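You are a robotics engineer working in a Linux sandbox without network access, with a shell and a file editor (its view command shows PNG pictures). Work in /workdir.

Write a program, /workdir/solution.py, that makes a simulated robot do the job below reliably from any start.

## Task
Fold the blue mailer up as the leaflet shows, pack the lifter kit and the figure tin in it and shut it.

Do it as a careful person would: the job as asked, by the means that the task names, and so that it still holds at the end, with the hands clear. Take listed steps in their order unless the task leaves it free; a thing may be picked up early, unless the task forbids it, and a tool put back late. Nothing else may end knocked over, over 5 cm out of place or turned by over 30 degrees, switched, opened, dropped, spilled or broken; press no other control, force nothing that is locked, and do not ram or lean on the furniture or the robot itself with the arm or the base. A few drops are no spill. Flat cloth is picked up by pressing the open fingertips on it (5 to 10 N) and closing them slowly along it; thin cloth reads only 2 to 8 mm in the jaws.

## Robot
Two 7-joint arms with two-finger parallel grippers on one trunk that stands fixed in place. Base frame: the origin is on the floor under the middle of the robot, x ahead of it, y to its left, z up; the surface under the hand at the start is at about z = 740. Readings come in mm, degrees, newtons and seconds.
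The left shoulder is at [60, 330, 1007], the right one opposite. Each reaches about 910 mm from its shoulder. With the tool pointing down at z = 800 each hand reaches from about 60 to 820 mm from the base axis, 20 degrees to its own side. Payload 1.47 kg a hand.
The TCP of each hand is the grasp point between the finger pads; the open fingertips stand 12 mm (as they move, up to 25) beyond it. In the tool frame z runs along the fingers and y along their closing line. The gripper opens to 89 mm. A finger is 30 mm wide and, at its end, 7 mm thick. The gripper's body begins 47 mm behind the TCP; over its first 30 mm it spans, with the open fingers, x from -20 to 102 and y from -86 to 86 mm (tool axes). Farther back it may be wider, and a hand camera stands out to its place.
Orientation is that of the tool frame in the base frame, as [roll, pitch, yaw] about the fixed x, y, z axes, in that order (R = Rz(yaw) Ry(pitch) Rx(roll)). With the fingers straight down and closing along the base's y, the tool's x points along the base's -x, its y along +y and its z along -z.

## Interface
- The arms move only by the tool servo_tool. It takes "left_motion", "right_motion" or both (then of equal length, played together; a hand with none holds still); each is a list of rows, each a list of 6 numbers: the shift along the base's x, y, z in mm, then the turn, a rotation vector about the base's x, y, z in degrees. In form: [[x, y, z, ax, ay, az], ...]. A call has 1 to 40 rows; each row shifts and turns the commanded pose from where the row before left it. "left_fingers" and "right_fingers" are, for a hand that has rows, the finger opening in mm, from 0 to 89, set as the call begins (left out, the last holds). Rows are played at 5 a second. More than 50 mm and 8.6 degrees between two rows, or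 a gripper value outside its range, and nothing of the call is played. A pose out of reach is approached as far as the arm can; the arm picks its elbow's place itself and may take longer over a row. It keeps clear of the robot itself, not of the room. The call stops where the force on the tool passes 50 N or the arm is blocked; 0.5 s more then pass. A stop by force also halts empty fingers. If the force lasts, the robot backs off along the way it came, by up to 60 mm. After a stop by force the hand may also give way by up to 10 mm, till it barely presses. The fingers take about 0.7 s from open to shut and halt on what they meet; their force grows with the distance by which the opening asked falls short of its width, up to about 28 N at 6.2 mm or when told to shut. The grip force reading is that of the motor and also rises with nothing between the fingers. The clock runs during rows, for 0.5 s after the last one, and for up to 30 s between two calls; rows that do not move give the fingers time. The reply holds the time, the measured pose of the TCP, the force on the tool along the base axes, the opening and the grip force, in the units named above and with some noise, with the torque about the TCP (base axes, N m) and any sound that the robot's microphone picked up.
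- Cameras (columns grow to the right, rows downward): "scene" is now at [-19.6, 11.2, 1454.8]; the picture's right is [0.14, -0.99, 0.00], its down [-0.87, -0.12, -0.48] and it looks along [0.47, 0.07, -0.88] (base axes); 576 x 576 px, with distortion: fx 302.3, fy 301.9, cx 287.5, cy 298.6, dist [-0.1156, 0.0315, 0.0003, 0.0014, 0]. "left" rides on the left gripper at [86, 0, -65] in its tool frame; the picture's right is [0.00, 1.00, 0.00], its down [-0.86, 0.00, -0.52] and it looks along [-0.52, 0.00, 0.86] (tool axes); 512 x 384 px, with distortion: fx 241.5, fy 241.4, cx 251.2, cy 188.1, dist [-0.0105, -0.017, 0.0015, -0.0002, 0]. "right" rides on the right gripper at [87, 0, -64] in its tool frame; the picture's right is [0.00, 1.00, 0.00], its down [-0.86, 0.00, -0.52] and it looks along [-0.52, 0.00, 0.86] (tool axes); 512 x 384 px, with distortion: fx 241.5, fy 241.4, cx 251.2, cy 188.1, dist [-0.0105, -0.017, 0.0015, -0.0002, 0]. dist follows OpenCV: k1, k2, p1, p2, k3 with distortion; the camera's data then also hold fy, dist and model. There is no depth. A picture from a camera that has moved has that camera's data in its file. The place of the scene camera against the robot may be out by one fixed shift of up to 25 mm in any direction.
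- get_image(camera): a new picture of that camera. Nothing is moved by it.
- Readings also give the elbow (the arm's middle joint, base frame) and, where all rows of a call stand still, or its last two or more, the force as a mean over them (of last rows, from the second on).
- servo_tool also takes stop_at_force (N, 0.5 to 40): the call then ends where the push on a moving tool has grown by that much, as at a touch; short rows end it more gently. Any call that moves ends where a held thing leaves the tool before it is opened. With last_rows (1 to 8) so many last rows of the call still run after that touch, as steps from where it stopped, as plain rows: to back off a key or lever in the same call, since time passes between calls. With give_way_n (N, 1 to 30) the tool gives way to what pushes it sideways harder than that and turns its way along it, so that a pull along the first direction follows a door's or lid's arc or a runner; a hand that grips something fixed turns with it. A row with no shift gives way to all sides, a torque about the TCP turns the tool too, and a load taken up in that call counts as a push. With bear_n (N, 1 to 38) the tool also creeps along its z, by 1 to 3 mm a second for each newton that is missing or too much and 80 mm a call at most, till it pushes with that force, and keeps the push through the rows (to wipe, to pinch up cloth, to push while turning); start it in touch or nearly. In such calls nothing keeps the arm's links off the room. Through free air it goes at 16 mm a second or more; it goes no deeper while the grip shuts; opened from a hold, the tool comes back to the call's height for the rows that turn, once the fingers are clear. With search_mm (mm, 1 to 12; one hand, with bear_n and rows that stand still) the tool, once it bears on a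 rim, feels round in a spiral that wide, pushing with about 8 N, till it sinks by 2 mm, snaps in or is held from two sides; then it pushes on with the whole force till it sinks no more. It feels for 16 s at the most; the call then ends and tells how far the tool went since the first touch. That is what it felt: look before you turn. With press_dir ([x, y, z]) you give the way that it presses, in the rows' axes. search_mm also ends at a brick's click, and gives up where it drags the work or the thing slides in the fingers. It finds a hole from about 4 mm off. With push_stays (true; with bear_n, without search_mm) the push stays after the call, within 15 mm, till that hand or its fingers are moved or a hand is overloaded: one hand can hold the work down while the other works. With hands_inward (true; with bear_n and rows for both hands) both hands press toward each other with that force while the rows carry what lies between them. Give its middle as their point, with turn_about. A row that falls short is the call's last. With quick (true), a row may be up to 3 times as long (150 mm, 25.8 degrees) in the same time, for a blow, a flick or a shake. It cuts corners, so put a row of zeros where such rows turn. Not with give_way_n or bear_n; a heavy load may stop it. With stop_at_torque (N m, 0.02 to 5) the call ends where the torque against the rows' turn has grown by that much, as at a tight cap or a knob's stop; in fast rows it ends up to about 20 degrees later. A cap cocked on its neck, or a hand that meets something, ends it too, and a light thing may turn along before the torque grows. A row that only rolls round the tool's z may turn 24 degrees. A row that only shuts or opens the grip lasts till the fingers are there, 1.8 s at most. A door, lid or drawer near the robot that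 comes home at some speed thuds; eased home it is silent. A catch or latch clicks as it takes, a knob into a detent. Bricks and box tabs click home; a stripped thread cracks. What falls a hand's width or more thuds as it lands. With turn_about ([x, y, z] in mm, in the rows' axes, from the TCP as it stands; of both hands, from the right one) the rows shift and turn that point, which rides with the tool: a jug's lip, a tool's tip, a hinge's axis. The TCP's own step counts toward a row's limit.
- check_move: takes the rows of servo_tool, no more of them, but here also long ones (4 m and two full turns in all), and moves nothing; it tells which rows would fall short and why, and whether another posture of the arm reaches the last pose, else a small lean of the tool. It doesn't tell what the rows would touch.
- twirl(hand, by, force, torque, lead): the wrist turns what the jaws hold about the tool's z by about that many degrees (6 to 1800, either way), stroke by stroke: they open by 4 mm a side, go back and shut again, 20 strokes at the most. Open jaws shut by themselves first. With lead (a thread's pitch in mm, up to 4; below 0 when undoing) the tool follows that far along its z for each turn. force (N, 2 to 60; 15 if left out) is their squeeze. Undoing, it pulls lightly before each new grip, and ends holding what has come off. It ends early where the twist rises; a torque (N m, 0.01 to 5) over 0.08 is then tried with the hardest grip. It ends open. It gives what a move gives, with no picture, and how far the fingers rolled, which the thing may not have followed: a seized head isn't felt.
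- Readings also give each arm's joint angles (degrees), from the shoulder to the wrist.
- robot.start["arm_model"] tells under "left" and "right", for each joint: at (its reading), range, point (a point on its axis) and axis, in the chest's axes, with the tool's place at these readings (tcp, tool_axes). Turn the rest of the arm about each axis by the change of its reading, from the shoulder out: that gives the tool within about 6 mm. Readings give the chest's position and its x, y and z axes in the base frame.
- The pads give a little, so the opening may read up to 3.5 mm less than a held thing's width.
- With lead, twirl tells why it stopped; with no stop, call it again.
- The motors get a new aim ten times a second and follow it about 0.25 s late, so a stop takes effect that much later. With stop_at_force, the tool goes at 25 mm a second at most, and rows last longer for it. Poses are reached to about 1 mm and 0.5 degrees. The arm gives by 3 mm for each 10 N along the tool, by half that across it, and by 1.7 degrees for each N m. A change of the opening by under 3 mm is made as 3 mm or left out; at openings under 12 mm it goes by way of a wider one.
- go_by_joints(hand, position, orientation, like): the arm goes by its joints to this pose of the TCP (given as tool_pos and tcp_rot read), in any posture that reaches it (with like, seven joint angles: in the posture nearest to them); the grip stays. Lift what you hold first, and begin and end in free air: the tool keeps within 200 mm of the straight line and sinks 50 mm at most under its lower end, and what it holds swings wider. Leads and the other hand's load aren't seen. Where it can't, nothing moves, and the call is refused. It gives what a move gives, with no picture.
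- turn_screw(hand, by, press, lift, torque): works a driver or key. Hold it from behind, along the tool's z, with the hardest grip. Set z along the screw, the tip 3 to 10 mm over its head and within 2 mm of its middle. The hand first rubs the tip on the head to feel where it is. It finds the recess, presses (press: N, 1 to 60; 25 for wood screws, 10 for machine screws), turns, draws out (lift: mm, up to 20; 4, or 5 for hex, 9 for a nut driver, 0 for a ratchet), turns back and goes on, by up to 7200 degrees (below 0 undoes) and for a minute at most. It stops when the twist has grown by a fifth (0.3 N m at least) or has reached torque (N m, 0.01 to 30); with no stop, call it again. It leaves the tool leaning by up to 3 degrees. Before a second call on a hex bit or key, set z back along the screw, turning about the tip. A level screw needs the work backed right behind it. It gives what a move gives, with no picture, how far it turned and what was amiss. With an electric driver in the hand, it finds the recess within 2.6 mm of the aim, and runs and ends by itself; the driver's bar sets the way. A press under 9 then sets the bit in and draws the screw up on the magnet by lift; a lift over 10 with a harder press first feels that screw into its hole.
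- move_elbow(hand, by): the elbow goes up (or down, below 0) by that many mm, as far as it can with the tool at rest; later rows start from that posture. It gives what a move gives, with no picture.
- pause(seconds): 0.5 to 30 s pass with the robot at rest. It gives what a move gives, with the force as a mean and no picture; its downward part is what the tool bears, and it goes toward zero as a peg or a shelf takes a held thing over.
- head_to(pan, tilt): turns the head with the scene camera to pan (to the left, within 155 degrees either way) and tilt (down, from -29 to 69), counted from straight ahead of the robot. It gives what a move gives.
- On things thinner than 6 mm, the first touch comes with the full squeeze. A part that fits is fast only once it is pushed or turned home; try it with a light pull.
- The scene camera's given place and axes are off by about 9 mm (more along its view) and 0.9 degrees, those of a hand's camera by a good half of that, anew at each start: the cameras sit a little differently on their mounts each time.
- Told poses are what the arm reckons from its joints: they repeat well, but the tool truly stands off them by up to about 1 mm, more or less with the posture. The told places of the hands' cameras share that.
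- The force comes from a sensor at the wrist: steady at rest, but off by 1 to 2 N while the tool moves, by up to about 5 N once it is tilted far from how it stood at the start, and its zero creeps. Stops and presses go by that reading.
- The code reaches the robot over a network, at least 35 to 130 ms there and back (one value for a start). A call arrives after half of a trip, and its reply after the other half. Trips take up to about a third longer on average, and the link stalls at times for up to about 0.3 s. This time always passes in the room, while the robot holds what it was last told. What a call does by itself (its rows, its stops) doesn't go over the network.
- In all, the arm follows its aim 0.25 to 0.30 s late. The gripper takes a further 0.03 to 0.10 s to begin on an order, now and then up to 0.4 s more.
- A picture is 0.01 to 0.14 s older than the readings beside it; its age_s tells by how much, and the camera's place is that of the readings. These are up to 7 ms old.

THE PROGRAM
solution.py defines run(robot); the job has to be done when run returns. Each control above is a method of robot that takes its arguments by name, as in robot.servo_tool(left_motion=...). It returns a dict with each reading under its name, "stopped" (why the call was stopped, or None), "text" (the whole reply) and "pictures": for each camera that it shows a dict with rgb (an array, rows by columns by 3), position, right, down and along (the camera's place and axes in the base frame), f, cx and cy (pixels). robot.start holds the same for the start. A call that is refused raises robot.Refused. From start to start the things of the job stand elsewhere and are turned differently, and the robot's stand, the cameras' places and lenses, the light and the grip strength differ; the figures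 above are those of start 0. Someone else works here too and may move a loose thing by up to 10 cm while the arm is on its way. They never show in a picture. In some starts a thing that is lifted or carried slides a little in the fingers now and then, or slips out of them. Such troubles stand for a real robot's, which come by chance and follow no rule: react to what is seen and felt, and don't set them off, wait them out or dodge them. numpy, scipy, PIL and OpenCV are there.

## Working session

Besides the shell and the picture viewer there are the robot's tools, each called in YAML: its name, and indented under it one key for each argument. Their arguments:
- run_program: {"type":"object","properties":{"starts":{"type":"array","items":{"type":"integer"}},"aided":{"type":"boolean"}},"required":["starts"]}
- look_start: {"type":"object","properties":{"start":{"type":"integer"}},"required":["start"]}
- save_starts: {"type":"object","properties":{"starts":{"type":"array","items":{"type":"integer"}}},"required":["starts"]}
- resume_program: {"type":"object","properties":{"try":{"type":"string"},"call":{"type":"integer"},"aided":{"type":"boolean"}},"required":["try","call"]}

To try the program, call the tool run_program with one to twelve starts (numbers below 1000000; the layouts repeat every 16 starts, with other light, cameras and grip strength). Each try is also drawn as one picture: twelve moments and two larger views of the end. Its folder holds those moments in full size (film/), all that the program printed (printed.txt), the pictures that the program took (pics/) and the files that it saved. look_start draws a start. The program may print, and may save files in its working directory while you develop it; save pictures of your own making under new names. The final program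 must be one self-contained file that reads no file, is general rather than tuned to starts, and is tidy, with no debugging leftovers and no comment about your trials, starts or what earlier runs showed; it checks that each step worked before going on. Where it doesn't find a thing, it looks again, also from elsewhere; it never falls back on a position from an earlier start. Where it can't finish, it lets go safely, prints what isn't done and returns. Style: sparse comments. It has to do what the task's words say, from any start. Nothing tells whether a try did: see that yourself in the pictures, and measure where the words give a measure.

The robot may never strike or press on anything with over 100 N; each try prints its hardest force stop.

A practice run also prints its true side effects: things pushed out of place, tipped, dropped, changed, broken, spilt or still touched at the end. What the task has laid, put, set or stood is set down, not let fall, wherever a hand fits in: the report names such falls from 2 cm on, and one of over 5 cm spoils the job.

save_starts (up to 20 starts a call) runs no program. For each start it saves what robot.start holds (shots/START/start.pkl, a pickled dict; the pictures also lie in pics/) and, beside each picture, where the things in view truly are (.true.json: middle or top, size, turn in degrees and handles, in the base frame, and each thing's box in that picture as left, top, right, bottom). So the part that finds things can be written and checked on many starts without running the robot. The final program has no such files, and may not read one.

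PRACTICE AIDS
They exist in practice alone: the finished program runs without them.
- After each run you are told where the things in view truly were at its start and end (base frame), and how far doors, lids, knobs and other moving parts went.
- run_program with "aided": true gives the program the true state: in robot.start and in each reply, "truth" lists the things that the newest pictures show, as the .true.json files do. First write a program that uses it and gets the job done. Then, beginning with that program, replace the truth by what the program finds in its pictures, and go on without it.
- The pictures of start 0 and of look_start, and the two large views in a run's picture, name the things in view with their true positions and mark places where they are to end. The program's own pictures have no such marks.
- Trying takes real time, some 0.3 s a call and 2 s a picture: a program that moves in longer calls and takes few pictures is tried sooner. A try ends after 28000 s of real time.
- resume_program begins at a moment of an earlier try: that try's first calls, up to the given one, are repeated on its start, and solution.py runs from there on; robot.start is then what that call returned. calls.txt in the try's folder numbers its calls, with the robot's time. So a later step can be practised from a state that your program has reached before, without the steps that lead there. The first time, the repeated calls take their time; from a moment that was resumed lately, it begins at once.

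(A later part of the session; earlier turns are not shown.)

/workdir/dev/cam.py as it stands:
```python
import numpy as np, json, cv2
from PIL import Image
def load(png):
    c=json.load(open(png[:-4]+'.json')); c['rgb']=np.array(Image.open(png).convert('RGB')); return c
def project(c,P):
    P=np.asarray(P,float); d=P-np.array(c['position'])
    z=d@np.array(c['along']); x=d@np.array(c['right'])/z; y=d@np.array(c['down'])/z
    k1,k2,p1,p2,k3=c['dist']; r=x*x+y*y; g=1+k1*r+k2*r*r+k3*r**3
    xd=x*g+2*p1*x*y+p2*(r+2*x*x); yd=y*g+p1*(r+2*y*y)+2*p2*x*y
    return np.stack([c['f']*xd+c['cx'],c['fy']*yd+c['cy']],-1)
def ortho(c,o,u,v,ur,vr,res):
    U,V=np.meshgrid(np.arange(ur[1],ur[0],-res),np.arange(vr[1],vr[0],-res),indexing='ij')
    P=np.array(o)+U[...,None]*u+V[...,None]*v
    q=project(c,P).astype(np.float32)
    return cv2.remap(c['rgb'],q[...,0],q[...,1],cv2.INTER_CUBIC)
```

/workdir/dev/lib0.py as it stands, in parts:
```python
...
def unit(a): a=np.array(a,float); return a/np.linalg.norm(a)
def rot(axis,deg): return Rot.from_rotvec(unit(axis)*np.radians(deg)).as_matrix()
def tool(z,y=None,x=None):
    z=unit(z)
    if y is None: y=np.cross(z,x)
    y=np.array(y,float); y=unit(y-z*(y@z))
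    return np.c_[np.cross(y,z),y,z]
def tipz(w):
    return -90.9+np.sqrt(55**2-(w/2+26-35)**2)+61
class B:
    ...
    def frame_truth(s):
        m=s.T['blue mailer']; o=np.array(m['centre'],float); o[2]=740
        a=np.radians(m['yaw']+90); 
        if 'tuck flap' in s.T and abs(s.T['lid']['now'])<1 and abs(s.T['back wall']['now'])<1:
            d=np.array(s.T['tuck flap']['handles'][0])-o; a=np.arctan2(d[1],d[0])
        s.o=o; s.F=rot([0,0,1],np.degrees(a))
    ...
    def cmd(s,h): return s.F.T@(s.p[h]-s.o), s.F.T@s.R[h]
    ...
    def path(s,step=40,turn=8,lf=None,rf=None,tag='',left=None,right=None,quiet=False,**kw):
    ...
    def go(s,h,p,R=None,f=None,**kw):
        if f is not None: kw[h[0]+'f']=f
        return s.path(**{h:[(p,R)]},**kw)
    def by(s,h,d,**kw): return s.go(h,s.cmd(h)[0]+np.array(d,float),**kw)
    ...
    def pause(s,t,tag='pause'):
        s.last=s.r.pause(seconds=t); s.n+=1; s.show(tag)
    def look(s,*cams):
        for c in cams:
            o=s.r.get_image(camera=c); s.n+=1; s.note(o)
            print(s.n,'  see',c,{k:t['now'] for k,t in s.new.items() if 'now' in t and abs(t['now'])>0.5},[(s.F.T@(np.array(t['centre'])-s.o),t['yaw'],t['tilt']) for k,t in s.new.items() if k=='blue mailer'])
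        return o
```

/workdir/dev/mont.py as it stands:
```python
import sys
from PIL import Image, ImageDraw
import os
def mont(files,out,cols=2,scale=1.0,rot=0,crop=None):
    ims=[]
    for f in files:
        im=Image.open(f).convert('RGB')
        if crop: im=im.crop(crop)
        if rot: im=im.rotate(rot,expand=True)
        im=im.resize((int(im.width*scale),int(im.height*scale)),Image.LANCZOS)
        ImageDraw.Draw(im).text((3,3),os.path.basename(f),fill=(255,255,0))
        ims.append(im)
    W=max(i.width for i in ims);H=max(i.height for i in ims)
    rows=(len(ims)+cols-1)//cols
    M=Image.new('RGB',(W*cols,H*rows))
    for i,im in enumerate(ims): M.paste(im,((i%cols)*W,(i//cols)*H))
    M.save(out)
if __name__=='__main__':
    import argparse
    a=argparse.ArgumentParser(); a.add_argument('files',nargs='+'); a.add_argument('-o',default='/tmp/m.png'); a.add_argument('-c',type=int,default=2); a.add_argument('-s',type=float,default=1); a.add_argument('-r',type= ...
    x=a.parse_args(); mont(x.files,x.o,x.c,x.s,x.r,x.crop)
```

View /tmp/m.png

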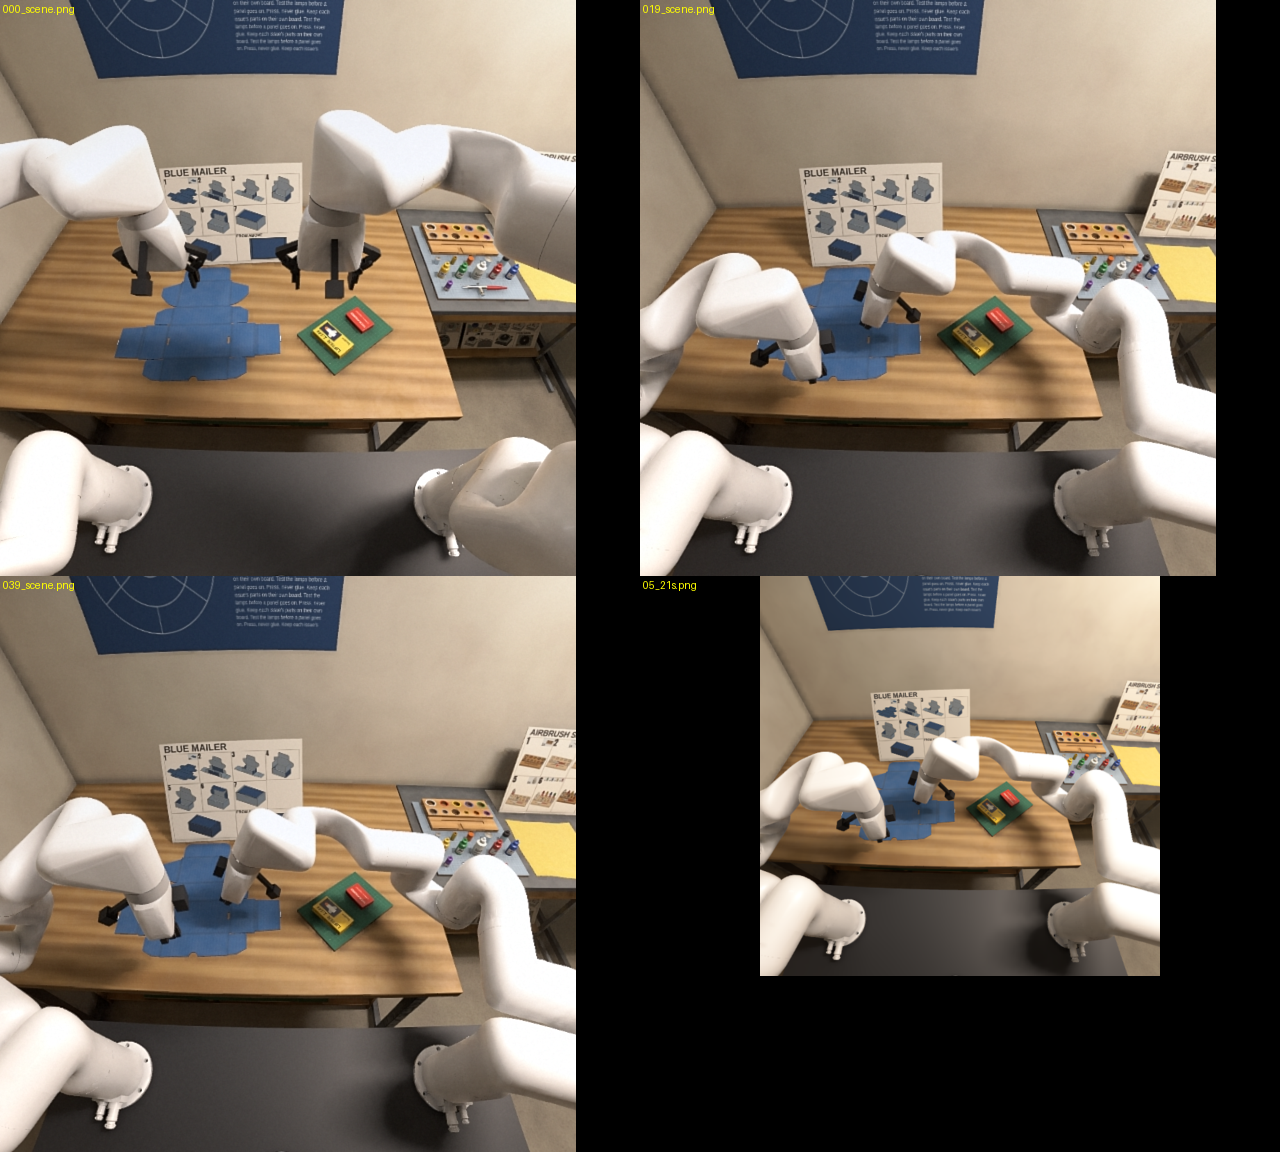

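```bash
cd /workdir; cat > dev/kin.py <<'EOF'
import numpy as np, pickle
from scipy.spatial.transform import Rotation as Rot
np.set_printoptions(precision=1,suppress=True,linewidth=200)
S=pickle.load(open('/workdir/shots/0/start.pkl','rb'))
M=S['arm_model']
def fk(h,q):
    m=M[h]; R=np.eye(3); t=np.zeros(3); pts=[];ax=[]
    for i in range(7):
        a=np.array(m['axis'][i]); a/=np.linalg.norm(a); p=np.array(m['point'][i])
        pts.append(R@p+t+[0,0,1007]); ax.append(R@a)
        Ri=Rot.from_rotvec(a*np.radians(q[i]-m['at'][i])).as_matrix()
        t=t+R@(p-Ri@p); R=R@Ri
    return R@np.array(m['tcp'])+t+[0,0,1007], R@np.array(m['tool_axes']).T, np.array(pts), np.array(ax)
if __name__=='__main__':
    for h in('left','right'):
        for q in ([0]*7,[90,0,0,90,0,90,0],M[h]['at'],[106.4, -116.0, -59.1, 156.7, -72.1, 126.0, -175.6],[163.7, -91.4, -87.0, 103.7, -90.5, 70.5, -175.1]):
            p,R,P,A=fk(h,q); print(h,q,p,Rot.from_matrix(R).as_euler('xyz',degrees=True),P[3],P[5])
    for s in range(16):
        d=pickle.load(open(f'/workdir/shots/{s}/start.pkl','rb'))
        print(s,d['left_tool_pos'],d['right_tool_pos'],d['left_joint angles'],d['right_joint angles'],d['chest position'],d['head pan, tilt'])
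EOF
python3 dev/kin.py
cat > dev/e1.py <<'EOF'
def run(robot):
    b=B(robot); b.frame_truth()
    D=[0,0,-1]
    Rr=tool([0,np.sin(np.radians(25)),-np.cos(np.radians(25))],x=[-1,0,0])
    Rr=rot([1,0,0],25)@tool(D,x=[0,1,0])
    Rl=tool(D,x=[0,-1,0])
    b.path(left=[([-150,40,120],Rl)],right=[([30,-65,100],Rr)],lf=0,rf=0)
    b.path(left=[([-125,40,35],Rl)],right=[([30,-65,40],Rr)])
    o=b.by('right',[0,0,-20],stop_at_force=5,step=2); print(o['text'])
    b.pause(0.5)
    b.by('right',[0,0,-2]); b.pause(0.5)
    b.by('right',[0,0,-1]); b.pause(0.5)
    b.go('left',[-130,40,32])
    b.by('left',[0,0,-15],stop_at_force=3,step=1); b.pause(0.5)
    b.by('left',[0,0,1]); b.pause(0.5)
    b.look('left','right','scene')
    b.by('left',[15,0,0],stop_at_force=3,step=1); b.pause(0.5)
    p0=b.cmd('left')[0]; L=62.5
    b.by('left',[0.5,0,0])
    for th in (5,10,20,30,45,60):
        t=np.radians(th)
        b.go('left',p0+[L*(1-np.cos(t))+0.5,0,L*np.sin(t)],step=3)
        if th in(20,60): b.look('scene','left')
    b.by('left',[-40,0,0])
    b.look('right','left','scene')
EOF
cat dev/lib0.py dev/e1.py > solution.py
```

```text
left [0, 0, 0, 0, 0, 0, 0] [ -40.9  330.1 1889.3] [ -0.  -0. 180.] [ 112.6  330.  1300. ] [  35.   330.  1642.4]
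left [90, 0, 0, 90, 0, 90, 0] [  60.1 -140.9 1130.7] [180.   0. -90.] [  60.   277.4 1300. ] [  60.   -65.  1377.5]
left [81.57, -21.82, -61.55, 124.5, -20.71, 67.62, -150.01] [471.1 235.  978.5] [-180.     0.1  180. ] [  93.1  421.5 1288.3] [ 405.   273.1 1225.3]
left [106.4, -116.0, -59.1, 156.7, -72.1, 126.0, -175.6] [303.4 256.7 875.5] [179.9  -0.2 102.8] [180.9 581.3 902.8] [ 292.1  331.1 1122.6]
left [163.7, -91.4, -87.0, 103.7, -90.5, 70.5, -175.1] [ 456.3 -141.5  822.8] [-177.8   22.6   98. ] [ 355.9  361.9 1002.6] [ 449.2   24.  1021.1]
right [0, 0, 0, 0, 0, 0, 0] [ -41.1 -330.1 1889.2] [  -0.    0. -180.] [ 112.5 -330.  1300. ] [  35.  -330.1 1642.5]
right [90, 0, 0, 90, 0, 90, 0] [  60.   141.  1130.7] [-180.   -0.   90.] [  60.  -277.5 1300. ] [  60.    64.9 1377.5]
right [83.36, -17.89, -49.95, 115.86, -14.01, 76.3, -141.84] [ 439.9 -143.1 1041.2] [-180.   -0. -180.] [  93.2 -392.1 1296.2] [ 380.3 -190.1 1288. ]
right [106.4, -116.0, -59.1, 156.7, -72.1, 126.0, -175.6] [ 303.4 -256.7  875.6] [-179.9   -0.2 -102.8] [ 180.9 -581.2  902.8] [ 292.1 -331.  1122.6]
right [163.7, -91.4, -87.0, 103.7, -90.5, 70.5, -175.1] [456.2 141.4 822.9] [177.8  22.6 -98. ] [ 355.9 -361.9 1002.6] [ 449.1  -23.9 1021.1]
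0 [470.9, 235.1, 978.5] [439.9, -142.7, 1041.1] [81.6, -21.8, -61.6, 124.5, -20.7, 67.6, -150.0] [83.4, -17.9, -49.9, 115.9, -14.0, 76.3, -141.8] [0.1, 0.2, 1007.0] [7.8, 61.4]
1 [386.1, 65.8, 1067.2] [378.7, -266.4, 1067.0] [33.4, -11.6, 5.0, 112.8, 1.0, 78.8, -141.8] [72.8, -45.3, -41.1, 126.5, -27.8, 90.7, -139.1] [-0.2, 0.0, 1007.1] [-9.2, 64.6]
2 [416.8, 200.0, 1011.4] [376.6, -107.7, 1072.3] [38.1, -19.5, -15.8, 128.5, -5.5, 70.5, -155.1] [48.4, -18.2, -11.2, 117.8, -3.5, 80.2, -141.6] [-0.0, -0.1, 1007.0] [6.1, 62.3]
3 [448.9, 112.6, 1009.0] [464.3, -259.7, 984.2] [32.0, -5.9, -2.6, 116.6, -0.3, 69.4, -150.5] [76.7, -25.2, -58.7, 125.8, -22.9, 69.5, -151.0] [-0.0, 0.0, 1007.0] [-10.9, 60.4]
4 [447.5, 118.3, 973.8] [424.4, -297.2, 1048.4] [25.8, -5.4, 2.8, 121.8, 0.2, 63.6, -151.4] [62.4, -33.7, -44.0, 124.2, -22.8, 82.1, -153.1] [-0.1, -0.1, 1007.1] [-17.4, 60.6]
5 [415.3, 204.4, 1042.1] [422.3, -188.8, 1011.3] [69.7, -27.7, -40.6, 123.8, -17.9, 78.5, -143.8] [81.2, -28.8, -50.0, 126.0, -22.5, 74.6, -138.9] [-0.0, -0.1, 1007.0] [-6.4, 42.9]
6 [446.3, 123.5, 1054.6] [579.8, -283.0, 990.2] [41.1, -8.3, -12.0, 111.3, -1.7, 76.8, -150.3] [-61.1, 36.4, 85.0, 99.7, -37.0, 79.2, -149.3] [-0.0, -0.1, 1007.0] [-12.2, 53.3]
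7 [432.0, 270.0, 996.1] [446.7, -120.4, 1000.9] [75.7, -36.6, -54.1, 129.5, -29.8, 76.0, -144.3] [36.3, -6.9, -7.5, 118.8, -1.0, 68.0, -150.8] [-0.0, 0.1, 1007.1] [5.7, 50.6]
8 [454.1, 90.1, 1030.4] [528.9, -302.8, 1030.3] [28.1, -3.4, 3.1, 110.2, 0.2, 73.1, -148.7] [-81.5, 29.8, 101.1, 107.0, -29.7, 80.6, -153.5] [-0.2, 0.1, 1007.0] [-14.0, 57.9]
9 [440.8, 141.1, 1016.7] [475.8, -196.8, 973.5] [40.2, -10.3, -12.7, 119.5, -2.4, 70.6, -151.5] [78.4, -12.3, -57.1, 122.7, -11.4, 64.4, -153.1] [-0.0, -0.1, 1006.9] [-0.7, 65.3]
10 [405.2, 224.8, 1076.5] [440.9, -140.3, 1054.4] [36.5, -23.9, -15.5, 121.2, -6.3, 81.9, -156.7] [83.4, -17.3, -49.5, 113.5, -13.3, 78.3, -142.1] [-0.0, -0.0, 1007.0] [4.3, 60.6]
11 [406.9, 220.4, 1028.3] [384.8, -71.4, 1053.7] [76.5, -35.4, -46.1, 127.5, -25.1, 79.8, -138.9] [39.3, -12.4, -0.7, 115.8, -0.1, 76.7, -141.4] [0.1, -0.0, 1007.1] [0.3, 51.8]
12 [393.3, 244.4, 1066.3] [383.1, -82.1, 1058.8] [82.0, -44.9, -45.7, 123.8, -30.5, 90.9, -134.5] [45.5, -14.1, -7.0, 116.5, -1.7, 77.5, -140.9] [-0.1, -0.0, 1006.9] [8.4, 53.7]
13 [405.7, 222.5, 1082.3] [436.0, -155.7, 1000.1] [52.4, -26.0, -27.3, 119.8, -11.6, 83.8, -151.2] [83.3, -20.1, -51.9, 123.3, -16.8, 70.2, -141.0] [0.0, 0.0, 1007.1] [2.7, 53.4]
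14 [469.1, 247.6, 1034.3] [428.8, -174.6, 1065.3] [73.8, -21.9, -53.4, 117.8, -17.9, 76.3, -153.2] [83.7, -26.1, -48.9, 116.0, -19.6, 82.3, -139.4] [-0.1, -0.1, 1006.9] [1.8, 55.8]
15 [476.5, 139.2, 973.6] [375.3, -271.3, 1082.4] [18.5, -2.4, 6.0, 118.6, 0.4, 63.6, -155.7] [73.2, -46.2, -40.1, 124.4, -27.8, 93.6, -138.9] [0.0, -0.1, 1006.9] [-10.0, 62.5]
```

run_program:
  starts: [11]
  aided: true

```text
start 11: the program ran to its end; ended at 35 s after 33 calls; force stops 0; side effects: none; picture: runs/004_start11/film.png
truly, at the start (base frame, mm): blue mailer middle [442.0, 231.0, 741.0], turned -87.0 degrees; lifter kit middle [441.0, -127.0, 759.0], turned 41.0 degrees; blue mailer inside top [446.0, 231.0, 743.0], turned -87.0 degrees; figure tin middle [502.0, -205.0, 758.0], turned 34.0 degrees; blue mailer front wall middle [359.0, 226.0, 741.0], turned to 0.0 degrees (shut 90.0, open 0.0); blue mailer right front ear middle [366.0, 119.0, 741.0], turned to -0.0 degrees (shut 90.0, open 0.0); blue mailer right outer wall middle [448.0, 111.0, 741.0], turned to -0.0 degrees (shut 90.0, open 0.0); blue mailer back wall middle [525.0, 235.0, 741.0], turned to -0.0 degrees (shut 90.0, open 0.0); blue mailer left front ear middle [355.0, 334.0, 741.0], turned to -0.0 degrees (shut 90.0, open 0.0); blue mailer left outer wall middle [435.0, 351.0, 741.0], turned to -0.0 degrees (shut 90.0, open 0.0); blue mailer right wall top middle [450.0, 76.0, 741.0], turned to -0.0 degrees (shut 90.0, open 0.0); blue mailer right back ear middle [529.0, 128.0, 741.0], turned to 0.0 degrees (shut 90.0, open 0.0); blue mailer left back ear middle [518.0, 342.0, 741.0], turned to 0.0 degrees (shut 90.0, open 0.0); blue mailer left wall top middle [434.0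, 385.0, 741.0], turned to -0.0 degrees (shut 90.0, open 0.0); swap goods board middle [472.0, -166.0, 745.0], turned 38.0 degrees; blue mailer right inner wall middle [451.0, 42.0, 741.0], turned to -0.0 degrees (shut 90.0, open 0.0)
truly, at the end (base frame, mm): blue mailer middle [444.0, 231.0, 741.0], turned -87.0 degrees; lifter kit middle [441.0, -127.0, 759.0], turned 41.0 degrees; blue mailer inside top [448.0, 232.0, 743.0], turned -87.0 degrees; figure tin middle [502.0, -205.0, 758.0], turned 34.0 degrees; blue mailer right outer wall middle [450.0, 112.0, 742.0], turned to 0.0 degrees (shut 90.0, open 0.0); blue mailer right back ear middle [531.0, 128.0, 742.0], turned to 0.0 degrees (shut 90.0, open 0.0); blue mailer back wall middle [527.0, 236.0, 741.0], turned to -0.0 degrees (shut 90.0, open 0.0); blue mailer right wall top middle [452.0, 77.0, 742.0], turned to -0.0 degrees (shut 90.0, open 0.0); blue mailer front wall middle [362.0, 227.0, 742.0], turned to 0.0 degrees (shut 90.0, open 0.0); blue mailer left front ear middle [357.0, 335.0, 742.0], turned to 0.0 degrees (shut 90.0, open 0.0); blue mailer right front ear middle [368.0, 120.0, 742.0], turned to 0.0 degrees (shut 90.0, open 0.0); blue mailer right inner wall middle [454.0, 43.0, 742.0], turned to -0.0 degrees (shut 90.0, open 0.0); blue mailer right lid wing middle [614.0, 140.0, 742.0], turned to 0.0 degrees (shut 90.0, open 0.0); blue mailer lid middle [609.0, 240.0, 742.0], turned to 0.0 degrees (shut 90.0, open 0.0); blue mailer left outer wall middle [438.0, 351.0, 742.0], turned to 0.0 degrees (shut 90.0, open 0.0); blue mailer left back ear middle [520.0, 343.0, 742.0], turned to 0.0 degrees (shut 90.0, open 0.0)
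truly, parts that move: blue mailer front wall turns from 90 (shut) to 0 (open) degrees: 0 at the start, 0 to 0 on the way, 0 at the end; blue mailer right front ear turns from 90 (shut) to 0 (open) degrees: -0 at the start, -0 to -0 on the way, 0 at the end; blue mailer right outer wall turns from 90 (shut) to 0 (open) degrees: -0 at the start, -0 to -0 on the way, 0 at the end; blue mailer back wall turns from 90 (shut) to 0 (open) degrees: -0 at the start, -0 to -0 on the way, -0 at the end; blue mailer left front ear turns from 90 (shut) to 0 (open) degrees: -0 at the start, -0 to -0 on the way, 0 at the end; blue mailer left outer wall turns from 90 (shut) to 0 (open) degrees: -0 at the start, -0 to -0 on the way, 0 at the end; blue mailer right wall top turns from 90 (shut) to 0 (open) degrees: -0 at the start, -0 to -0 on the way, -0 at the end; blue mailer right back ear turns from 90 (shut) to 0 (open) degrees: 0 at the start, 0 to 0 on the way, 0 at the end
  31.2] e[0.  0.2 1.9] F[-1.1 -1.2  3.1] w0.0 
6 pause l [-124.7   40.6   35.4] e[0.3 0.6 0.4] F[-0.  -0.1  0.1] w0.0 | r [ 29.6 -65.   31.1] e[0.  0.2 1.8] F[-1.2 -1.1  3.2] w0.0 
7  r [ 30.3 -64.8  30.9] e[0.6 0.5 2.6] F[-1.4 -1.5  4.5] w0.0 
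8 pause l [-124.7   40.6   35.4] e[0.3 0.6 0.4] F[-0.  -0.1  0.2] w0.0 | r [ 30.3 -64.8  30.9] e[0.6 0.5 2.6] F[-1.6 -1.2  4.5] w0.0 
9  l [-130.1   40.5   32.1] e[-0.1  0.5  0.1] F[ 0.1 -0.   0. ] w0.0 
10  l [-129.8   40.6   24.5] e[0.2 0.6 7.5] F[0.  0.1 0.4] w0.0 stopped in row 10 (left hand): the force on the tool changed by as much as was asked; the commanded pose now lies on the row's line, as far along as the tool got
11 pause l [-129.9   40.6   24.5] e[-0.1 -0.1  0. ] F[-0.  -0.1  0.2] w0.0 | r [ 30.3 -64.8  31.1] e[0.6 0.5 2.8] F[-0.4 -0.4  0.6] w0.0 
12  l [-130.2   40.6   25.5] e[-0.4 -0.1  0. ] F[-0.  -0.1  0. ] w0.0 
13 pause l [-130.2   40.7   25.3] e[-0.5  0.  -0.2] F[0.  0.  0.1] w0.0 | r [ 30.3 -64.8  31.1] e[0.6 0.5 2.8] F[-0.7 -0.4  0.6] w0.0 
14   see left {} [(array([0., 0., 1.]), -87.0, 0)]
15   see right {} [(array([0., 0., 1.]), -87.0, 0)]
16   see scene {} [(array([0., 0., 1.]), -87.0, 0)]
17  l [-117.5   41.    26.4] e[-2.8  0.4  0.9] F[0.6 0.2 1.8] w0.0 stopped in row 13 (left hand): the force on the tool changed by as much as was asked; the commanded pose now lies on the row's line, as far along as the tool got
18 pause l [-118.8   41.3   25.3] e[-1.3  0.3 -1.1] F[-0.  -0.1  0.1] w0.0 | r [ 30.3 -64.8  31.1] e[0.6 0.5 2.8] F[-0.5 -0.3  0.3] w0.0 
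19  l [-118.6   41.2   25.4] e[-1.6  0.2 -1. ] F[ 0.1 -0.1  0. ] w0.0 
20  l [-118.4   41.1   30.6] e[-1.6  0.  -1.2] F[ 0.1 -0.1  0. ] w0.0 
21  l [-117.3   40.9   36.2] e[-1.3 -0.1 -1.1] F[-0.  -0.4  0. ] w0.0 
22  l [-114.2   40.6   46.6] e[-1.  -0.4 -1.2] F[0. 0. 0.] w0.0 
23   see scene {} [(array([ 2. , -0.1,  2. ]), -87.0, 0)]
24   see left {} [(array([ 2. , -0.1,  2. ]), -87.0, 0)]
25  l [-109.4   40.6   56.6] e[-0.8 -0.4 -1. ] F[-0.  -0.2  0. ] w0.0 
26  l [-99.8  40.9  70. ] e[-1.1 -0.1 -0.6] F[ 0.   0.  -0.1] w0.0 
27  l [-86.8  40.5  80.2] e[-1.  -0.5 -0.3] F[-0.1 -0.1 -0.1] w0.0 
28   see scene {} [(array([ 2. , -0.1,  2. ]), -87.0, 0)]
29   see left {} [(array([ 2. , -0.1,  2. ]), -87.0, 0)]
30  l [-126.8   40.8   79.8] e[-1.1 -0.2 -0.7] F[-0.4  0.3 -0.1] w0.0 
31   see right {} [(array([ 2. , -0.1,  1. ]), -87.0, 0)]
32   see left {} [(array([ 2. , -0.1,  1. ]), -87.0, 0)]
33   see scene {} [(array([ 2. , -0.1,  1. ]), -87.0, 0)]
```

```bash
cd /workdir; cat > dev/e2.py <<'EOF'
def campose(cam,along,right):
    Rc=np.array([[0,1,0],[-0.856,0,-0.517],[-0.517,0,0.856]]).T
    along=unit(along); right=unit(right); W=np.c_[right,np.cross(along,right),along]
    R=W@np.linalg.inv(Rc); R=Rot.from_matrix(R).as_matrix()
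    return np.array(cam)-R@np.array([86,0,-65]),R
def run(robot):
    b=B(robot); b.o=np.array([420,100,740.])
    D=[0,0,-1]
    b.path(left=[([0,50,200],tool(D,x=[-1,0,0]))],lf=0)
    for dist,dz in((260,260),(150,200)):
        for yaw,f in((0,0),(0,89),(90,89),(90,0),(180,0)) if dist>200 else ((180,0),(180,60),(90,60)):
            b.go('left',[0,50,200],rot([0,0,1],yaw+5)@tool(D,x=[-1,0,0]),f=f)
            p,R=campose([0,50-dist,dz],[0,1,-0.25],[1,0,0])
            if yaw==0 or dist<200: 
                print(p,R)
                b.go('right',p,R,f=89)
            b.by('left',[0,0,0]); b.look('right')
            print(b.last['left_tool_pos'],b.last['left_tcp_rot'],b.last['left_gripper_width'],b.last['left_joint angles'],b.last['right_joint angles'])
EOF
cat dev/lib0.py dev/e2.py > solution.py; python3 - <<'EOF'
exec(open('/workdir/solution.py').read())
print(campose([0,-200,260],[0,1,-0.25],[1,0,0])); print(campose([0,-200,260],[0,1,-0.25],[-1,0,0]))
EOF
```

```text
(array([  -0. , -112.6,  196.9]), array([[ 0. ,  1. ,  0. ],
       [-0.3, -0. ,  1. ],
       [ 1. , -0. ,  0.3]]))
(array([ -0. , -93.2, 274.5]), array([[ 0. , -1. ,  0. ],
       [-0.7, -0. ,  0.7],
       [-0.7, -0. , -0.7]]))
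```

```bash
cd /workdir; cat > dev/e2.py <<'EOF'
def campose(cam,along,right):
    Rc=np.array([[0,1,0],[-0.856,0,-0.517],[-0.517,0,0.856]]).T
    along=unit(along); right=unit(right); W=np.c_[right,np.cross(along,right),along]
    R=W@np.linalg.inv(Rc); R=Rot.from_matrix(R).as_matrix()
    return np.array(cam)-R@np.array([86,0,-65]),R
def run(robot):
    b=B(robot); b.o=np.array([560,-30,740.])
    D=[0,0,-1]
    p,R=campose([-290,0,290],[1,0,-0.0],[0,1,0])
    b.go('right',[-250,-100,300],R,f=89)
    b.path(left=[([0,0,200],tool(D,x=[-1,0,0]))],lf=0)
    for dist,dz,L in((290,290,((0,0),(0,89),(90,89),(90,0),(180,0))),(160,210,((180,0),(180,60),(90,60)))):
        for yaw,f in L:
            b.go('left',[0,0,200],rot([0,0,1],yaw)@tool(D,x=[-1,0,0]),f=f)
            p,R=campose([-dist,0,dz],[1,0,0],[0,1,0])
            b.go('right',p,R,f=89)
            b.look('right')
            print(b.last['left_tool_pos'],b.last['left_tcp_rot'],b.last['left_gripper_width'],b.last['left_joint angles'],b.last['right_joint angles'])
EOF
cat dev/lib0.py dev/e2.py > solution.py
```

```text
(no output)
```

run_program:
  starts: [11]

```text
start 11: the program ran to its end; ended at 31 s after 26 calls; force stops 0; side effects: none; picture: runs/005_start11/film.png
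truly, at the start (base frame, mm): blue mailer middle [442.0, 231.0, 741.0], turned -87.0 degrees; lifter kit middle [441.0, -127.0, 759.0], turned 41.0 degrees; blue mailer inside top [446.0, 231.0, 743.0], turned -87.0 degrees; figure tin middle [502.0, -205.0, 758.0], turned 34.0 degrees; blue mailer front wall middle [359.0, 226.0, 741.0], turned to 0.0 degrees (shut 90.0, open 0.0); blue mailer right front ear middle [366.0, 119.0, 741.0], turned to -0.0 degrees (shut 90.0, open 0.0); blue mailer right outer wall middle [448.0, 111.0, 741.0], turned to -0.0 degrees (shut 90.0, open 0.0); blue mailer back wall middle [525.0, 235.0, 741.0], turned to -0.0 degrees (shut 90.0, open 0.0); blue mailer left front ear middle [355.0, 334.0, 741.0], turned to -0.0 degrees (shut 90.0, open 0.0); blue mailer left outer wall middle [435.0, 351.0, 741.0], turned to -0.0 degrees (shut 90.0, open 0.0); blue mailer right wall top middle [450.0, 76.0, 741.0], turned to -0.0 degrees (shut 90.0, open 0.0); blue mailer right back ear middle [529.0, 128.0, 741.0], turned to 0.0 degrees (shut 90.0, open 0.0); blue mailer left back ear middle [518.0, 342.0, 741.0], turned to 0.0 degrees (shut 90.0, open 0.0); blue mailer left wall top middle [434.0, 385.0, 741.0], turned to -0.0 degrees (shut 90.0, open 0.0); swap goods board middle [472.0, -166.0, 745.0], turned 38.0 degrees; blue mailer right inner wall middle [451.0, 42.0, 741.0], turned to -0.0 degrees (shut 90.0, open 0.0)
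truly, at the end (base frame, mm): blue mailer middle [442.0, 231.0, 741.0], turned -87.0 degrees; lifter kit middle [441.0, -127.0, 759.0], turned 41.0 degrees; blue mailer inside top [446.0, 231.0, 743.0], turned -87.0 degrees; figure tin middle [502.0, -205.0, 758.0], turned 34.0 degrees; blue mailer right inner wall middle [451.0, 42.0, 741.0], turned to -0.0 degrees (shut 90.0, open 0.0); blue mailer right wall top middle [450.0, 76.0, 741.0], turned to -0.0 degrees (shut 90.0, open 0.0); swap goods board middle [472.0, -166.0, 745.0], turned 38.0 degrees; blue mailer right back ear middle [529.0, 128.0, 741.0], turned to 0.0 degrees (shut 90.0, open 0.0); blue mailer right lid wing middle [611.0, 139.0, 741.0], turned to 0.0 degrees (shut 90.0, open 0.0); blue mailer right outer wall middle [448.0, 111.0, 741.0], turned to -0.0 degrees (shut 90.0, open 0.0); blue mailer right front ear middle [366.0, 119.0, 741.0], turned to -0.0 degrees (shut 90.0, open 0.0); blue mailer back wall middle [525.0, 235.0, 741.0], turned to -0.0 degrees (shut 90.0, open 0.0); blue mailer lid middle [606.0, 239.0, 741.0], turned to -0.0 degrees (shut 90.0, open 0.0); mailer leaflet middle [824.0, 160.0, 873.0], turned -86.0 degrees; blue mailer tuck flap middle [684.0, 243.0, 741.0], turned to -0.0 degrees (shut 90.0, open 0.0); blue mailer front wall middle [359.0, 226.0, 741.0], turned to 0.0 degrees (shut 90.0, open 0.0)
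truly, parts that move: blue mailer front wall turns from 90 (shut) to 0 (open) degrees: 0 at the start, 0 to 0 on the way, 0 at the end; blue mailer right front ear turns from 90 (shut) to 0 (open) degrees: -0 at the start, -0 to -0 on the way, -0 at the end; blue mailer right outer wall turns from 90 (shut) to 0 (open) degrees: -0 at the start, -0 to -0 on the way, -0 at the end; blue mailer back wall turns from 90 (shut) to 0 (open) degrees: -0 at the start, -0 to -0 on the way, -0 at the end; blue mailer left front ear turns from 90 (shut) to 0 (open) degrees: -0 at the start, -0 to -0 on the way, -0 at the end; blue mailer left outer wall turns from 90 (shut) to 0 (open) degrees: -0 at the start, -0 to -0 on the way, -0 at the end; blue mailer right wall top turns from 90 (shut) to 0 (open) degrees: -0 at the start, -0 to -0 on the way, -0 at the end; blue mailer right back ear turns from 90 (shut) to 0 (open) degrees: 0 at the start, 0 to 0 on the way, 0 at the end
9  0.4  0.3] F[ 0.   0.  -0.5] w88.8 
2  l [ -0.5   0.2 201. ] e[-0.5  0.2  1. ] F[-0.2  0.   0.2] w0.0 
3  l [ -0.5   0.2 200.9] e[-0.5  0.2  0.9] F[-0.2  0.   0.2] w0.0 
4  r [-190.2    0.9  330.4] e[-0.3  0.9  0.4] F[-0.1  0.1 -0.4] w88.8 
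5   see right {} []
[559.5, -29.8, 941.0] [-179.9, 0.0, -180.0] 0.0 [69.7, 39.4, -49.6, 79.3, 30.1, 74.9, -161.0] [13.9, -40.2, 40.6, 147.3, -39.7, 33.6, -96.5]
6  l [ -0.5   0.2 201. ] e[-0.5  0.2  1. ] F[ 0.  -0.2  0.2] w88.8 
7  r [-190.6    0.3  330.4] e[-0.7  0.3  0.4] F[-0.4 -0.3 -0.3] w88.8 
8   see right {} []
[559.5, -29.8, 941.0] [-179.9, 0.0, -180.0] 88.8 [69.7, 39.3, -49.6, 79.3, 30.1, 74.9, -161.0] [14.0, -40.4, 40.4, 147.6, -39.8, 33.3, -96.5]
9  l [ -0.4   0.1 200.9] e[-0.4  0.1  0.9] F[ 0.  -0.1  0.2] w88.8 
10  r [-190.5    0.3  330.4] e[-0.6  0.3  0.4] F[-0.3 -0.2 -0.4] w88.8 
11   see right {} []
[559.6, -29.9, 940.7] [-179.9, -0.1, -89.9] 88.8 [76.7, 46.9, -64.1, 78.4, 41.9, 79.8, -76.7] [14.0, -40.4, 40.4, 147.6, -39.8, 33.3, -96.5]
12  l [ -0.4   0.1 200.8] e[-0.4  0.1  0.8] F[ 0.  -0.1  0.1] w0.0 
13  r [-190.5    0.3  330.4] e[-0.6  0.3  0.4] F[-0.6 -0.2 -0.4] w88.8 
14   see right {} []
[559.6, -29.9, 940.8] [-179.9, -0.1, -89.9] 0.0 [76.7, 46.9, -64.1, 78.4, 41.9, 79.8, -76.7] [14.0, -40.4, 40.4, 147.6, -39.8, 33.3, -96.5]
15  l [ -0.4  -0.6 200.9] e[-0.4 -0.6  0.9] F[ 0.  -0.2  0.2] w0.0 
16  r [-190.6    0.3  330.4] e[-0.7  0.3  0.4] F[-0.4 -0.3 -0.3] w88.8 
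17   see right {} []
[559.9, -30.3, 940.9] [-179.9, -0.1, 0.1] 0.0 [77.7, 49.1, -67.2, 77.8, 44.6, 81.5, 12.2] [14.0, -40.4, 40.4, 147.6, -39.8, 33.3, -96.5]
18  l [ -0.1  -0.2 200.9] e[-0.1 -0.2  0.9] F[ 0.  -0.2  0. ] w0.0 
19  r [-61.2   0.4 249.9] e[-1.3  0.4 -0.1] F[-0.4 -0.1 -0.2] w88.8 
20   see right {} []
[559.9, -30.3, 940.9] [-179.9, -0.1, 0.1] 0.0 [77.7, 49.0, -67.2, 77.8, 44.6, 81.5, 12.2] [-35.7, -23.1, 71.5, 136.3, -74.0, 15.5, -69.1]
21  l [ -0.2  -0.3 200.9] e[-0.2 -0.3  0.9] F[ 0.  -0.3  0. ] w60.1 
22  r [-60.3   0.4 249.7] e[-0.4  0.4 -0.3] F[-0.4  0.  -0.3] w88.8 
23   see right {} []
[559.8, -30.3, 940.9] [-179.9, -0.1, 0.1] 60.1 [77.7, 49.1, -67.2, 77.8, 44.6, 81.5, 12.2] [-36.2, -23.0, 71.9, 136.2, -74.2, 15.5, -68.9]
24  l [  0.4   2.7 197.7] e[ 0.4  2.7 -2.3] F[ 0.3  1.  -1.4] w60.1 
25  r [-60.6   0.2 249.9] e[-0.7  0.2 -0.1] F[-0.3 -0.3 -0.6] w88.8 
26   see right {} []
[559.6, -29.9, 940.7] [-179.9, 0.0, -90.0] 60.1 [71.2, 40.5, -52.2, 79.2, 32.0, 75.5, -72.0] [-36.1, -23.0, 71.8, 136.2, -74.2, 15.4, -68.9]
```

```bash
cd /workdir; python3 dev/mont.py $(ls runs/005_start11/pics/*_right.png | tail -8) -c 4 -s 1.6 --crop 110 0 400 384
```

```text
(no output)
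```

View /tmp/m.png

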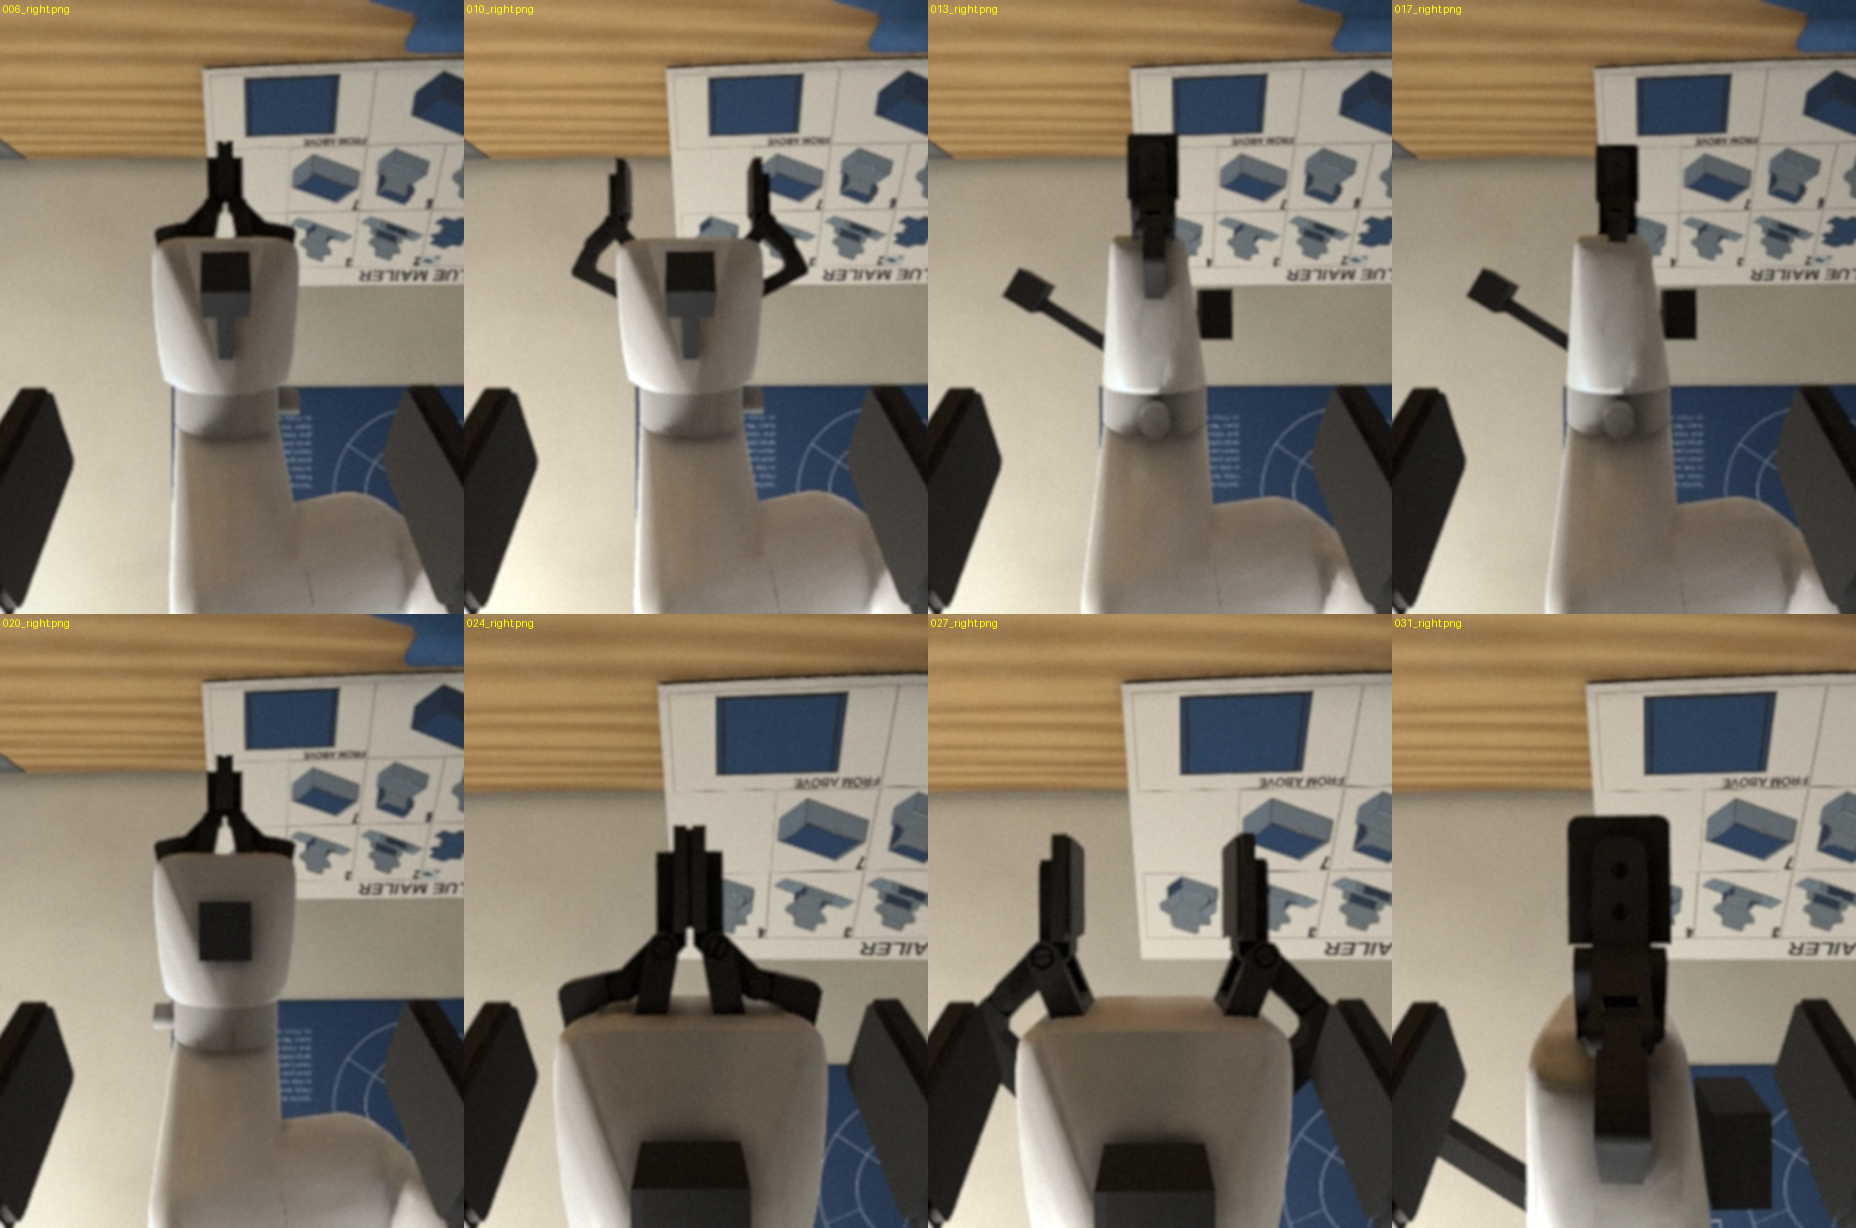

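```bash
cd /workdir; python3 - <<'EOF'
import sys; sys.path.insert(0,'/workdir/dev')
from cam import *
outs=[]
for n,dx,vr in(('017',0,115),('010',0,100),('024',-8,70)):
    c=load(f'/workdir/runs/005_start11/pics/{n}_right.png'); res=0.36
    im=ortho(c,[559.6+dx,-29.9,940.8],np.array([0,0,1.]),np.array([0,1.,0]),(-40,260),(-vr,vr),res)
    im=(255*(im/255.)**0.6).astype(np.uint8)
    for k in range(-40,260,20):
        y=int((260-k)/res); cv2.line(im,(0,y),(im.shape[1],y),(0,255,255) if k else (255,0,0),1); cv2.putText(im,str(-k),(2,y-2),0,0.5,(255,0,0),1)
    for k in range(-100,101,20):
        x=int((vr-k)/res); cv2.line(im,(x,0),(x,im.shape[0]),(0,255,255) if k else (255,0,0),1); cv2.putText(im,str(k),(x+2,14),0,0.5,(255,0,0),1)
    outs.append(im)
Image.fromarray(np.hstack(outs)).save('/tmp/m.png')
EOF
```

```text
(no output)
```

View /tmp/m.png

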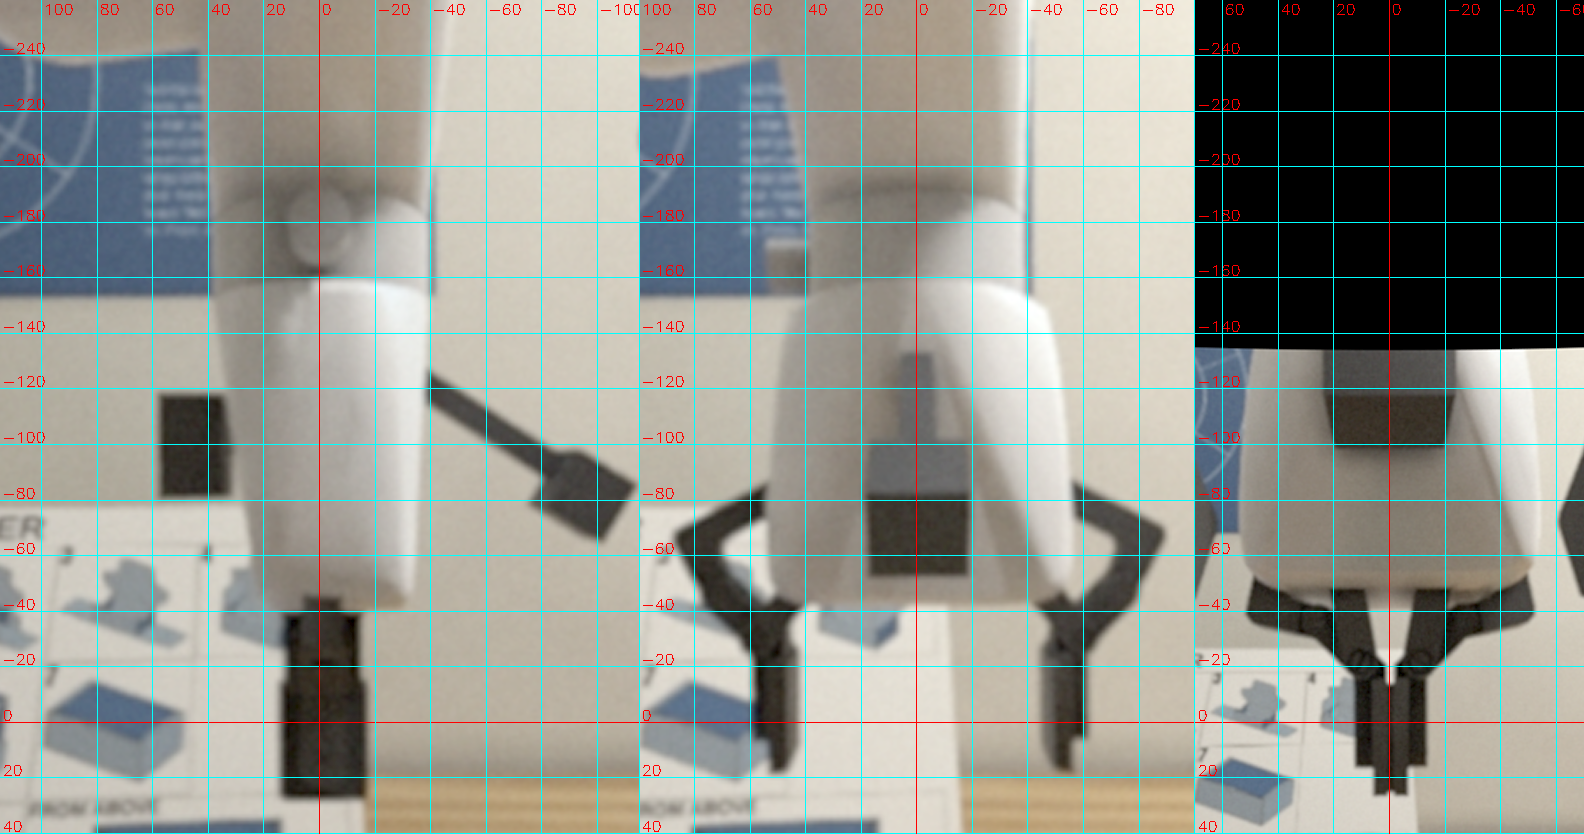

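```bash
cd /workdir; cat >> dev/lib0.py <<'EOF'
D=[0,0,-1]; U=np.array([1.,0,0]); V=np.array([0,1.,0]); Z=np.array([0,0,1.])
def sind(a): return np.sin(np.radians(a))
def cosd(a): return np.cos(np.radians(a))
def at(q,R,w=0,side=0,x=0,dz=0):
    return np.array(q,float)-R@np.array([x,side*w/2,tipz(w)+dz]),R
def hold(b,h,n,d=None):
    k={} if d is None else dict(press_dir=(b.F@np.array(d,float)).tolist())
    b.by(h,[0,0,0],bear_n=n,push_stays=True,tag='hold',**k)
EOF
cat > dev/e1.py <<'EOF'
def run(robot):
    b=B(robot); b.frame_truth()
    Rr=rot(U,20)@tool(D,x=U)
    Rl=rot(V,-10)@tool(D,x=-V)
    b.path(left=[([-150,40,120],Rl)],right=[([30,-65,150],rot(U,20)@tool(D,x=V))],lf=40,rf=0)
    b.path(left=[at([-122,40,6],Rl,40,1)],right=[at([30,-55,10],Rr)])
    o=b.by('right',[0,0,-10],stop_at_force=3,step=2)
    hold(b,'right',12,D); print(b.last['text'])
    b.pause(0.5)
    b.by('left',[0,0,-8],stop_at_force=2,step=1); b.pause(0.5)
    b.by('left',[0,0,0.5]); b.pause(0.5)
    b.look('left')
    b.by('left',[12,0,0],stop_at_force=3,step=1); b.pause(0.5)
    p0=b.cmd('left')[0]; L=62.5
    b.by('left',[1,0,0])
    for th in (3,6,10,20,30,45,60):
        b.go('left',p0+[L*(1-cosd(th))+1,0,L*sind(th)],step=3)
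        if th in(20,60): b.look('left')
    b.by('left',[-40,0,0])
    b.look('left','right','scene')
EOF
cat dev/lib0.py dev/e1.py > solution.py
```

```text
(no output)
```

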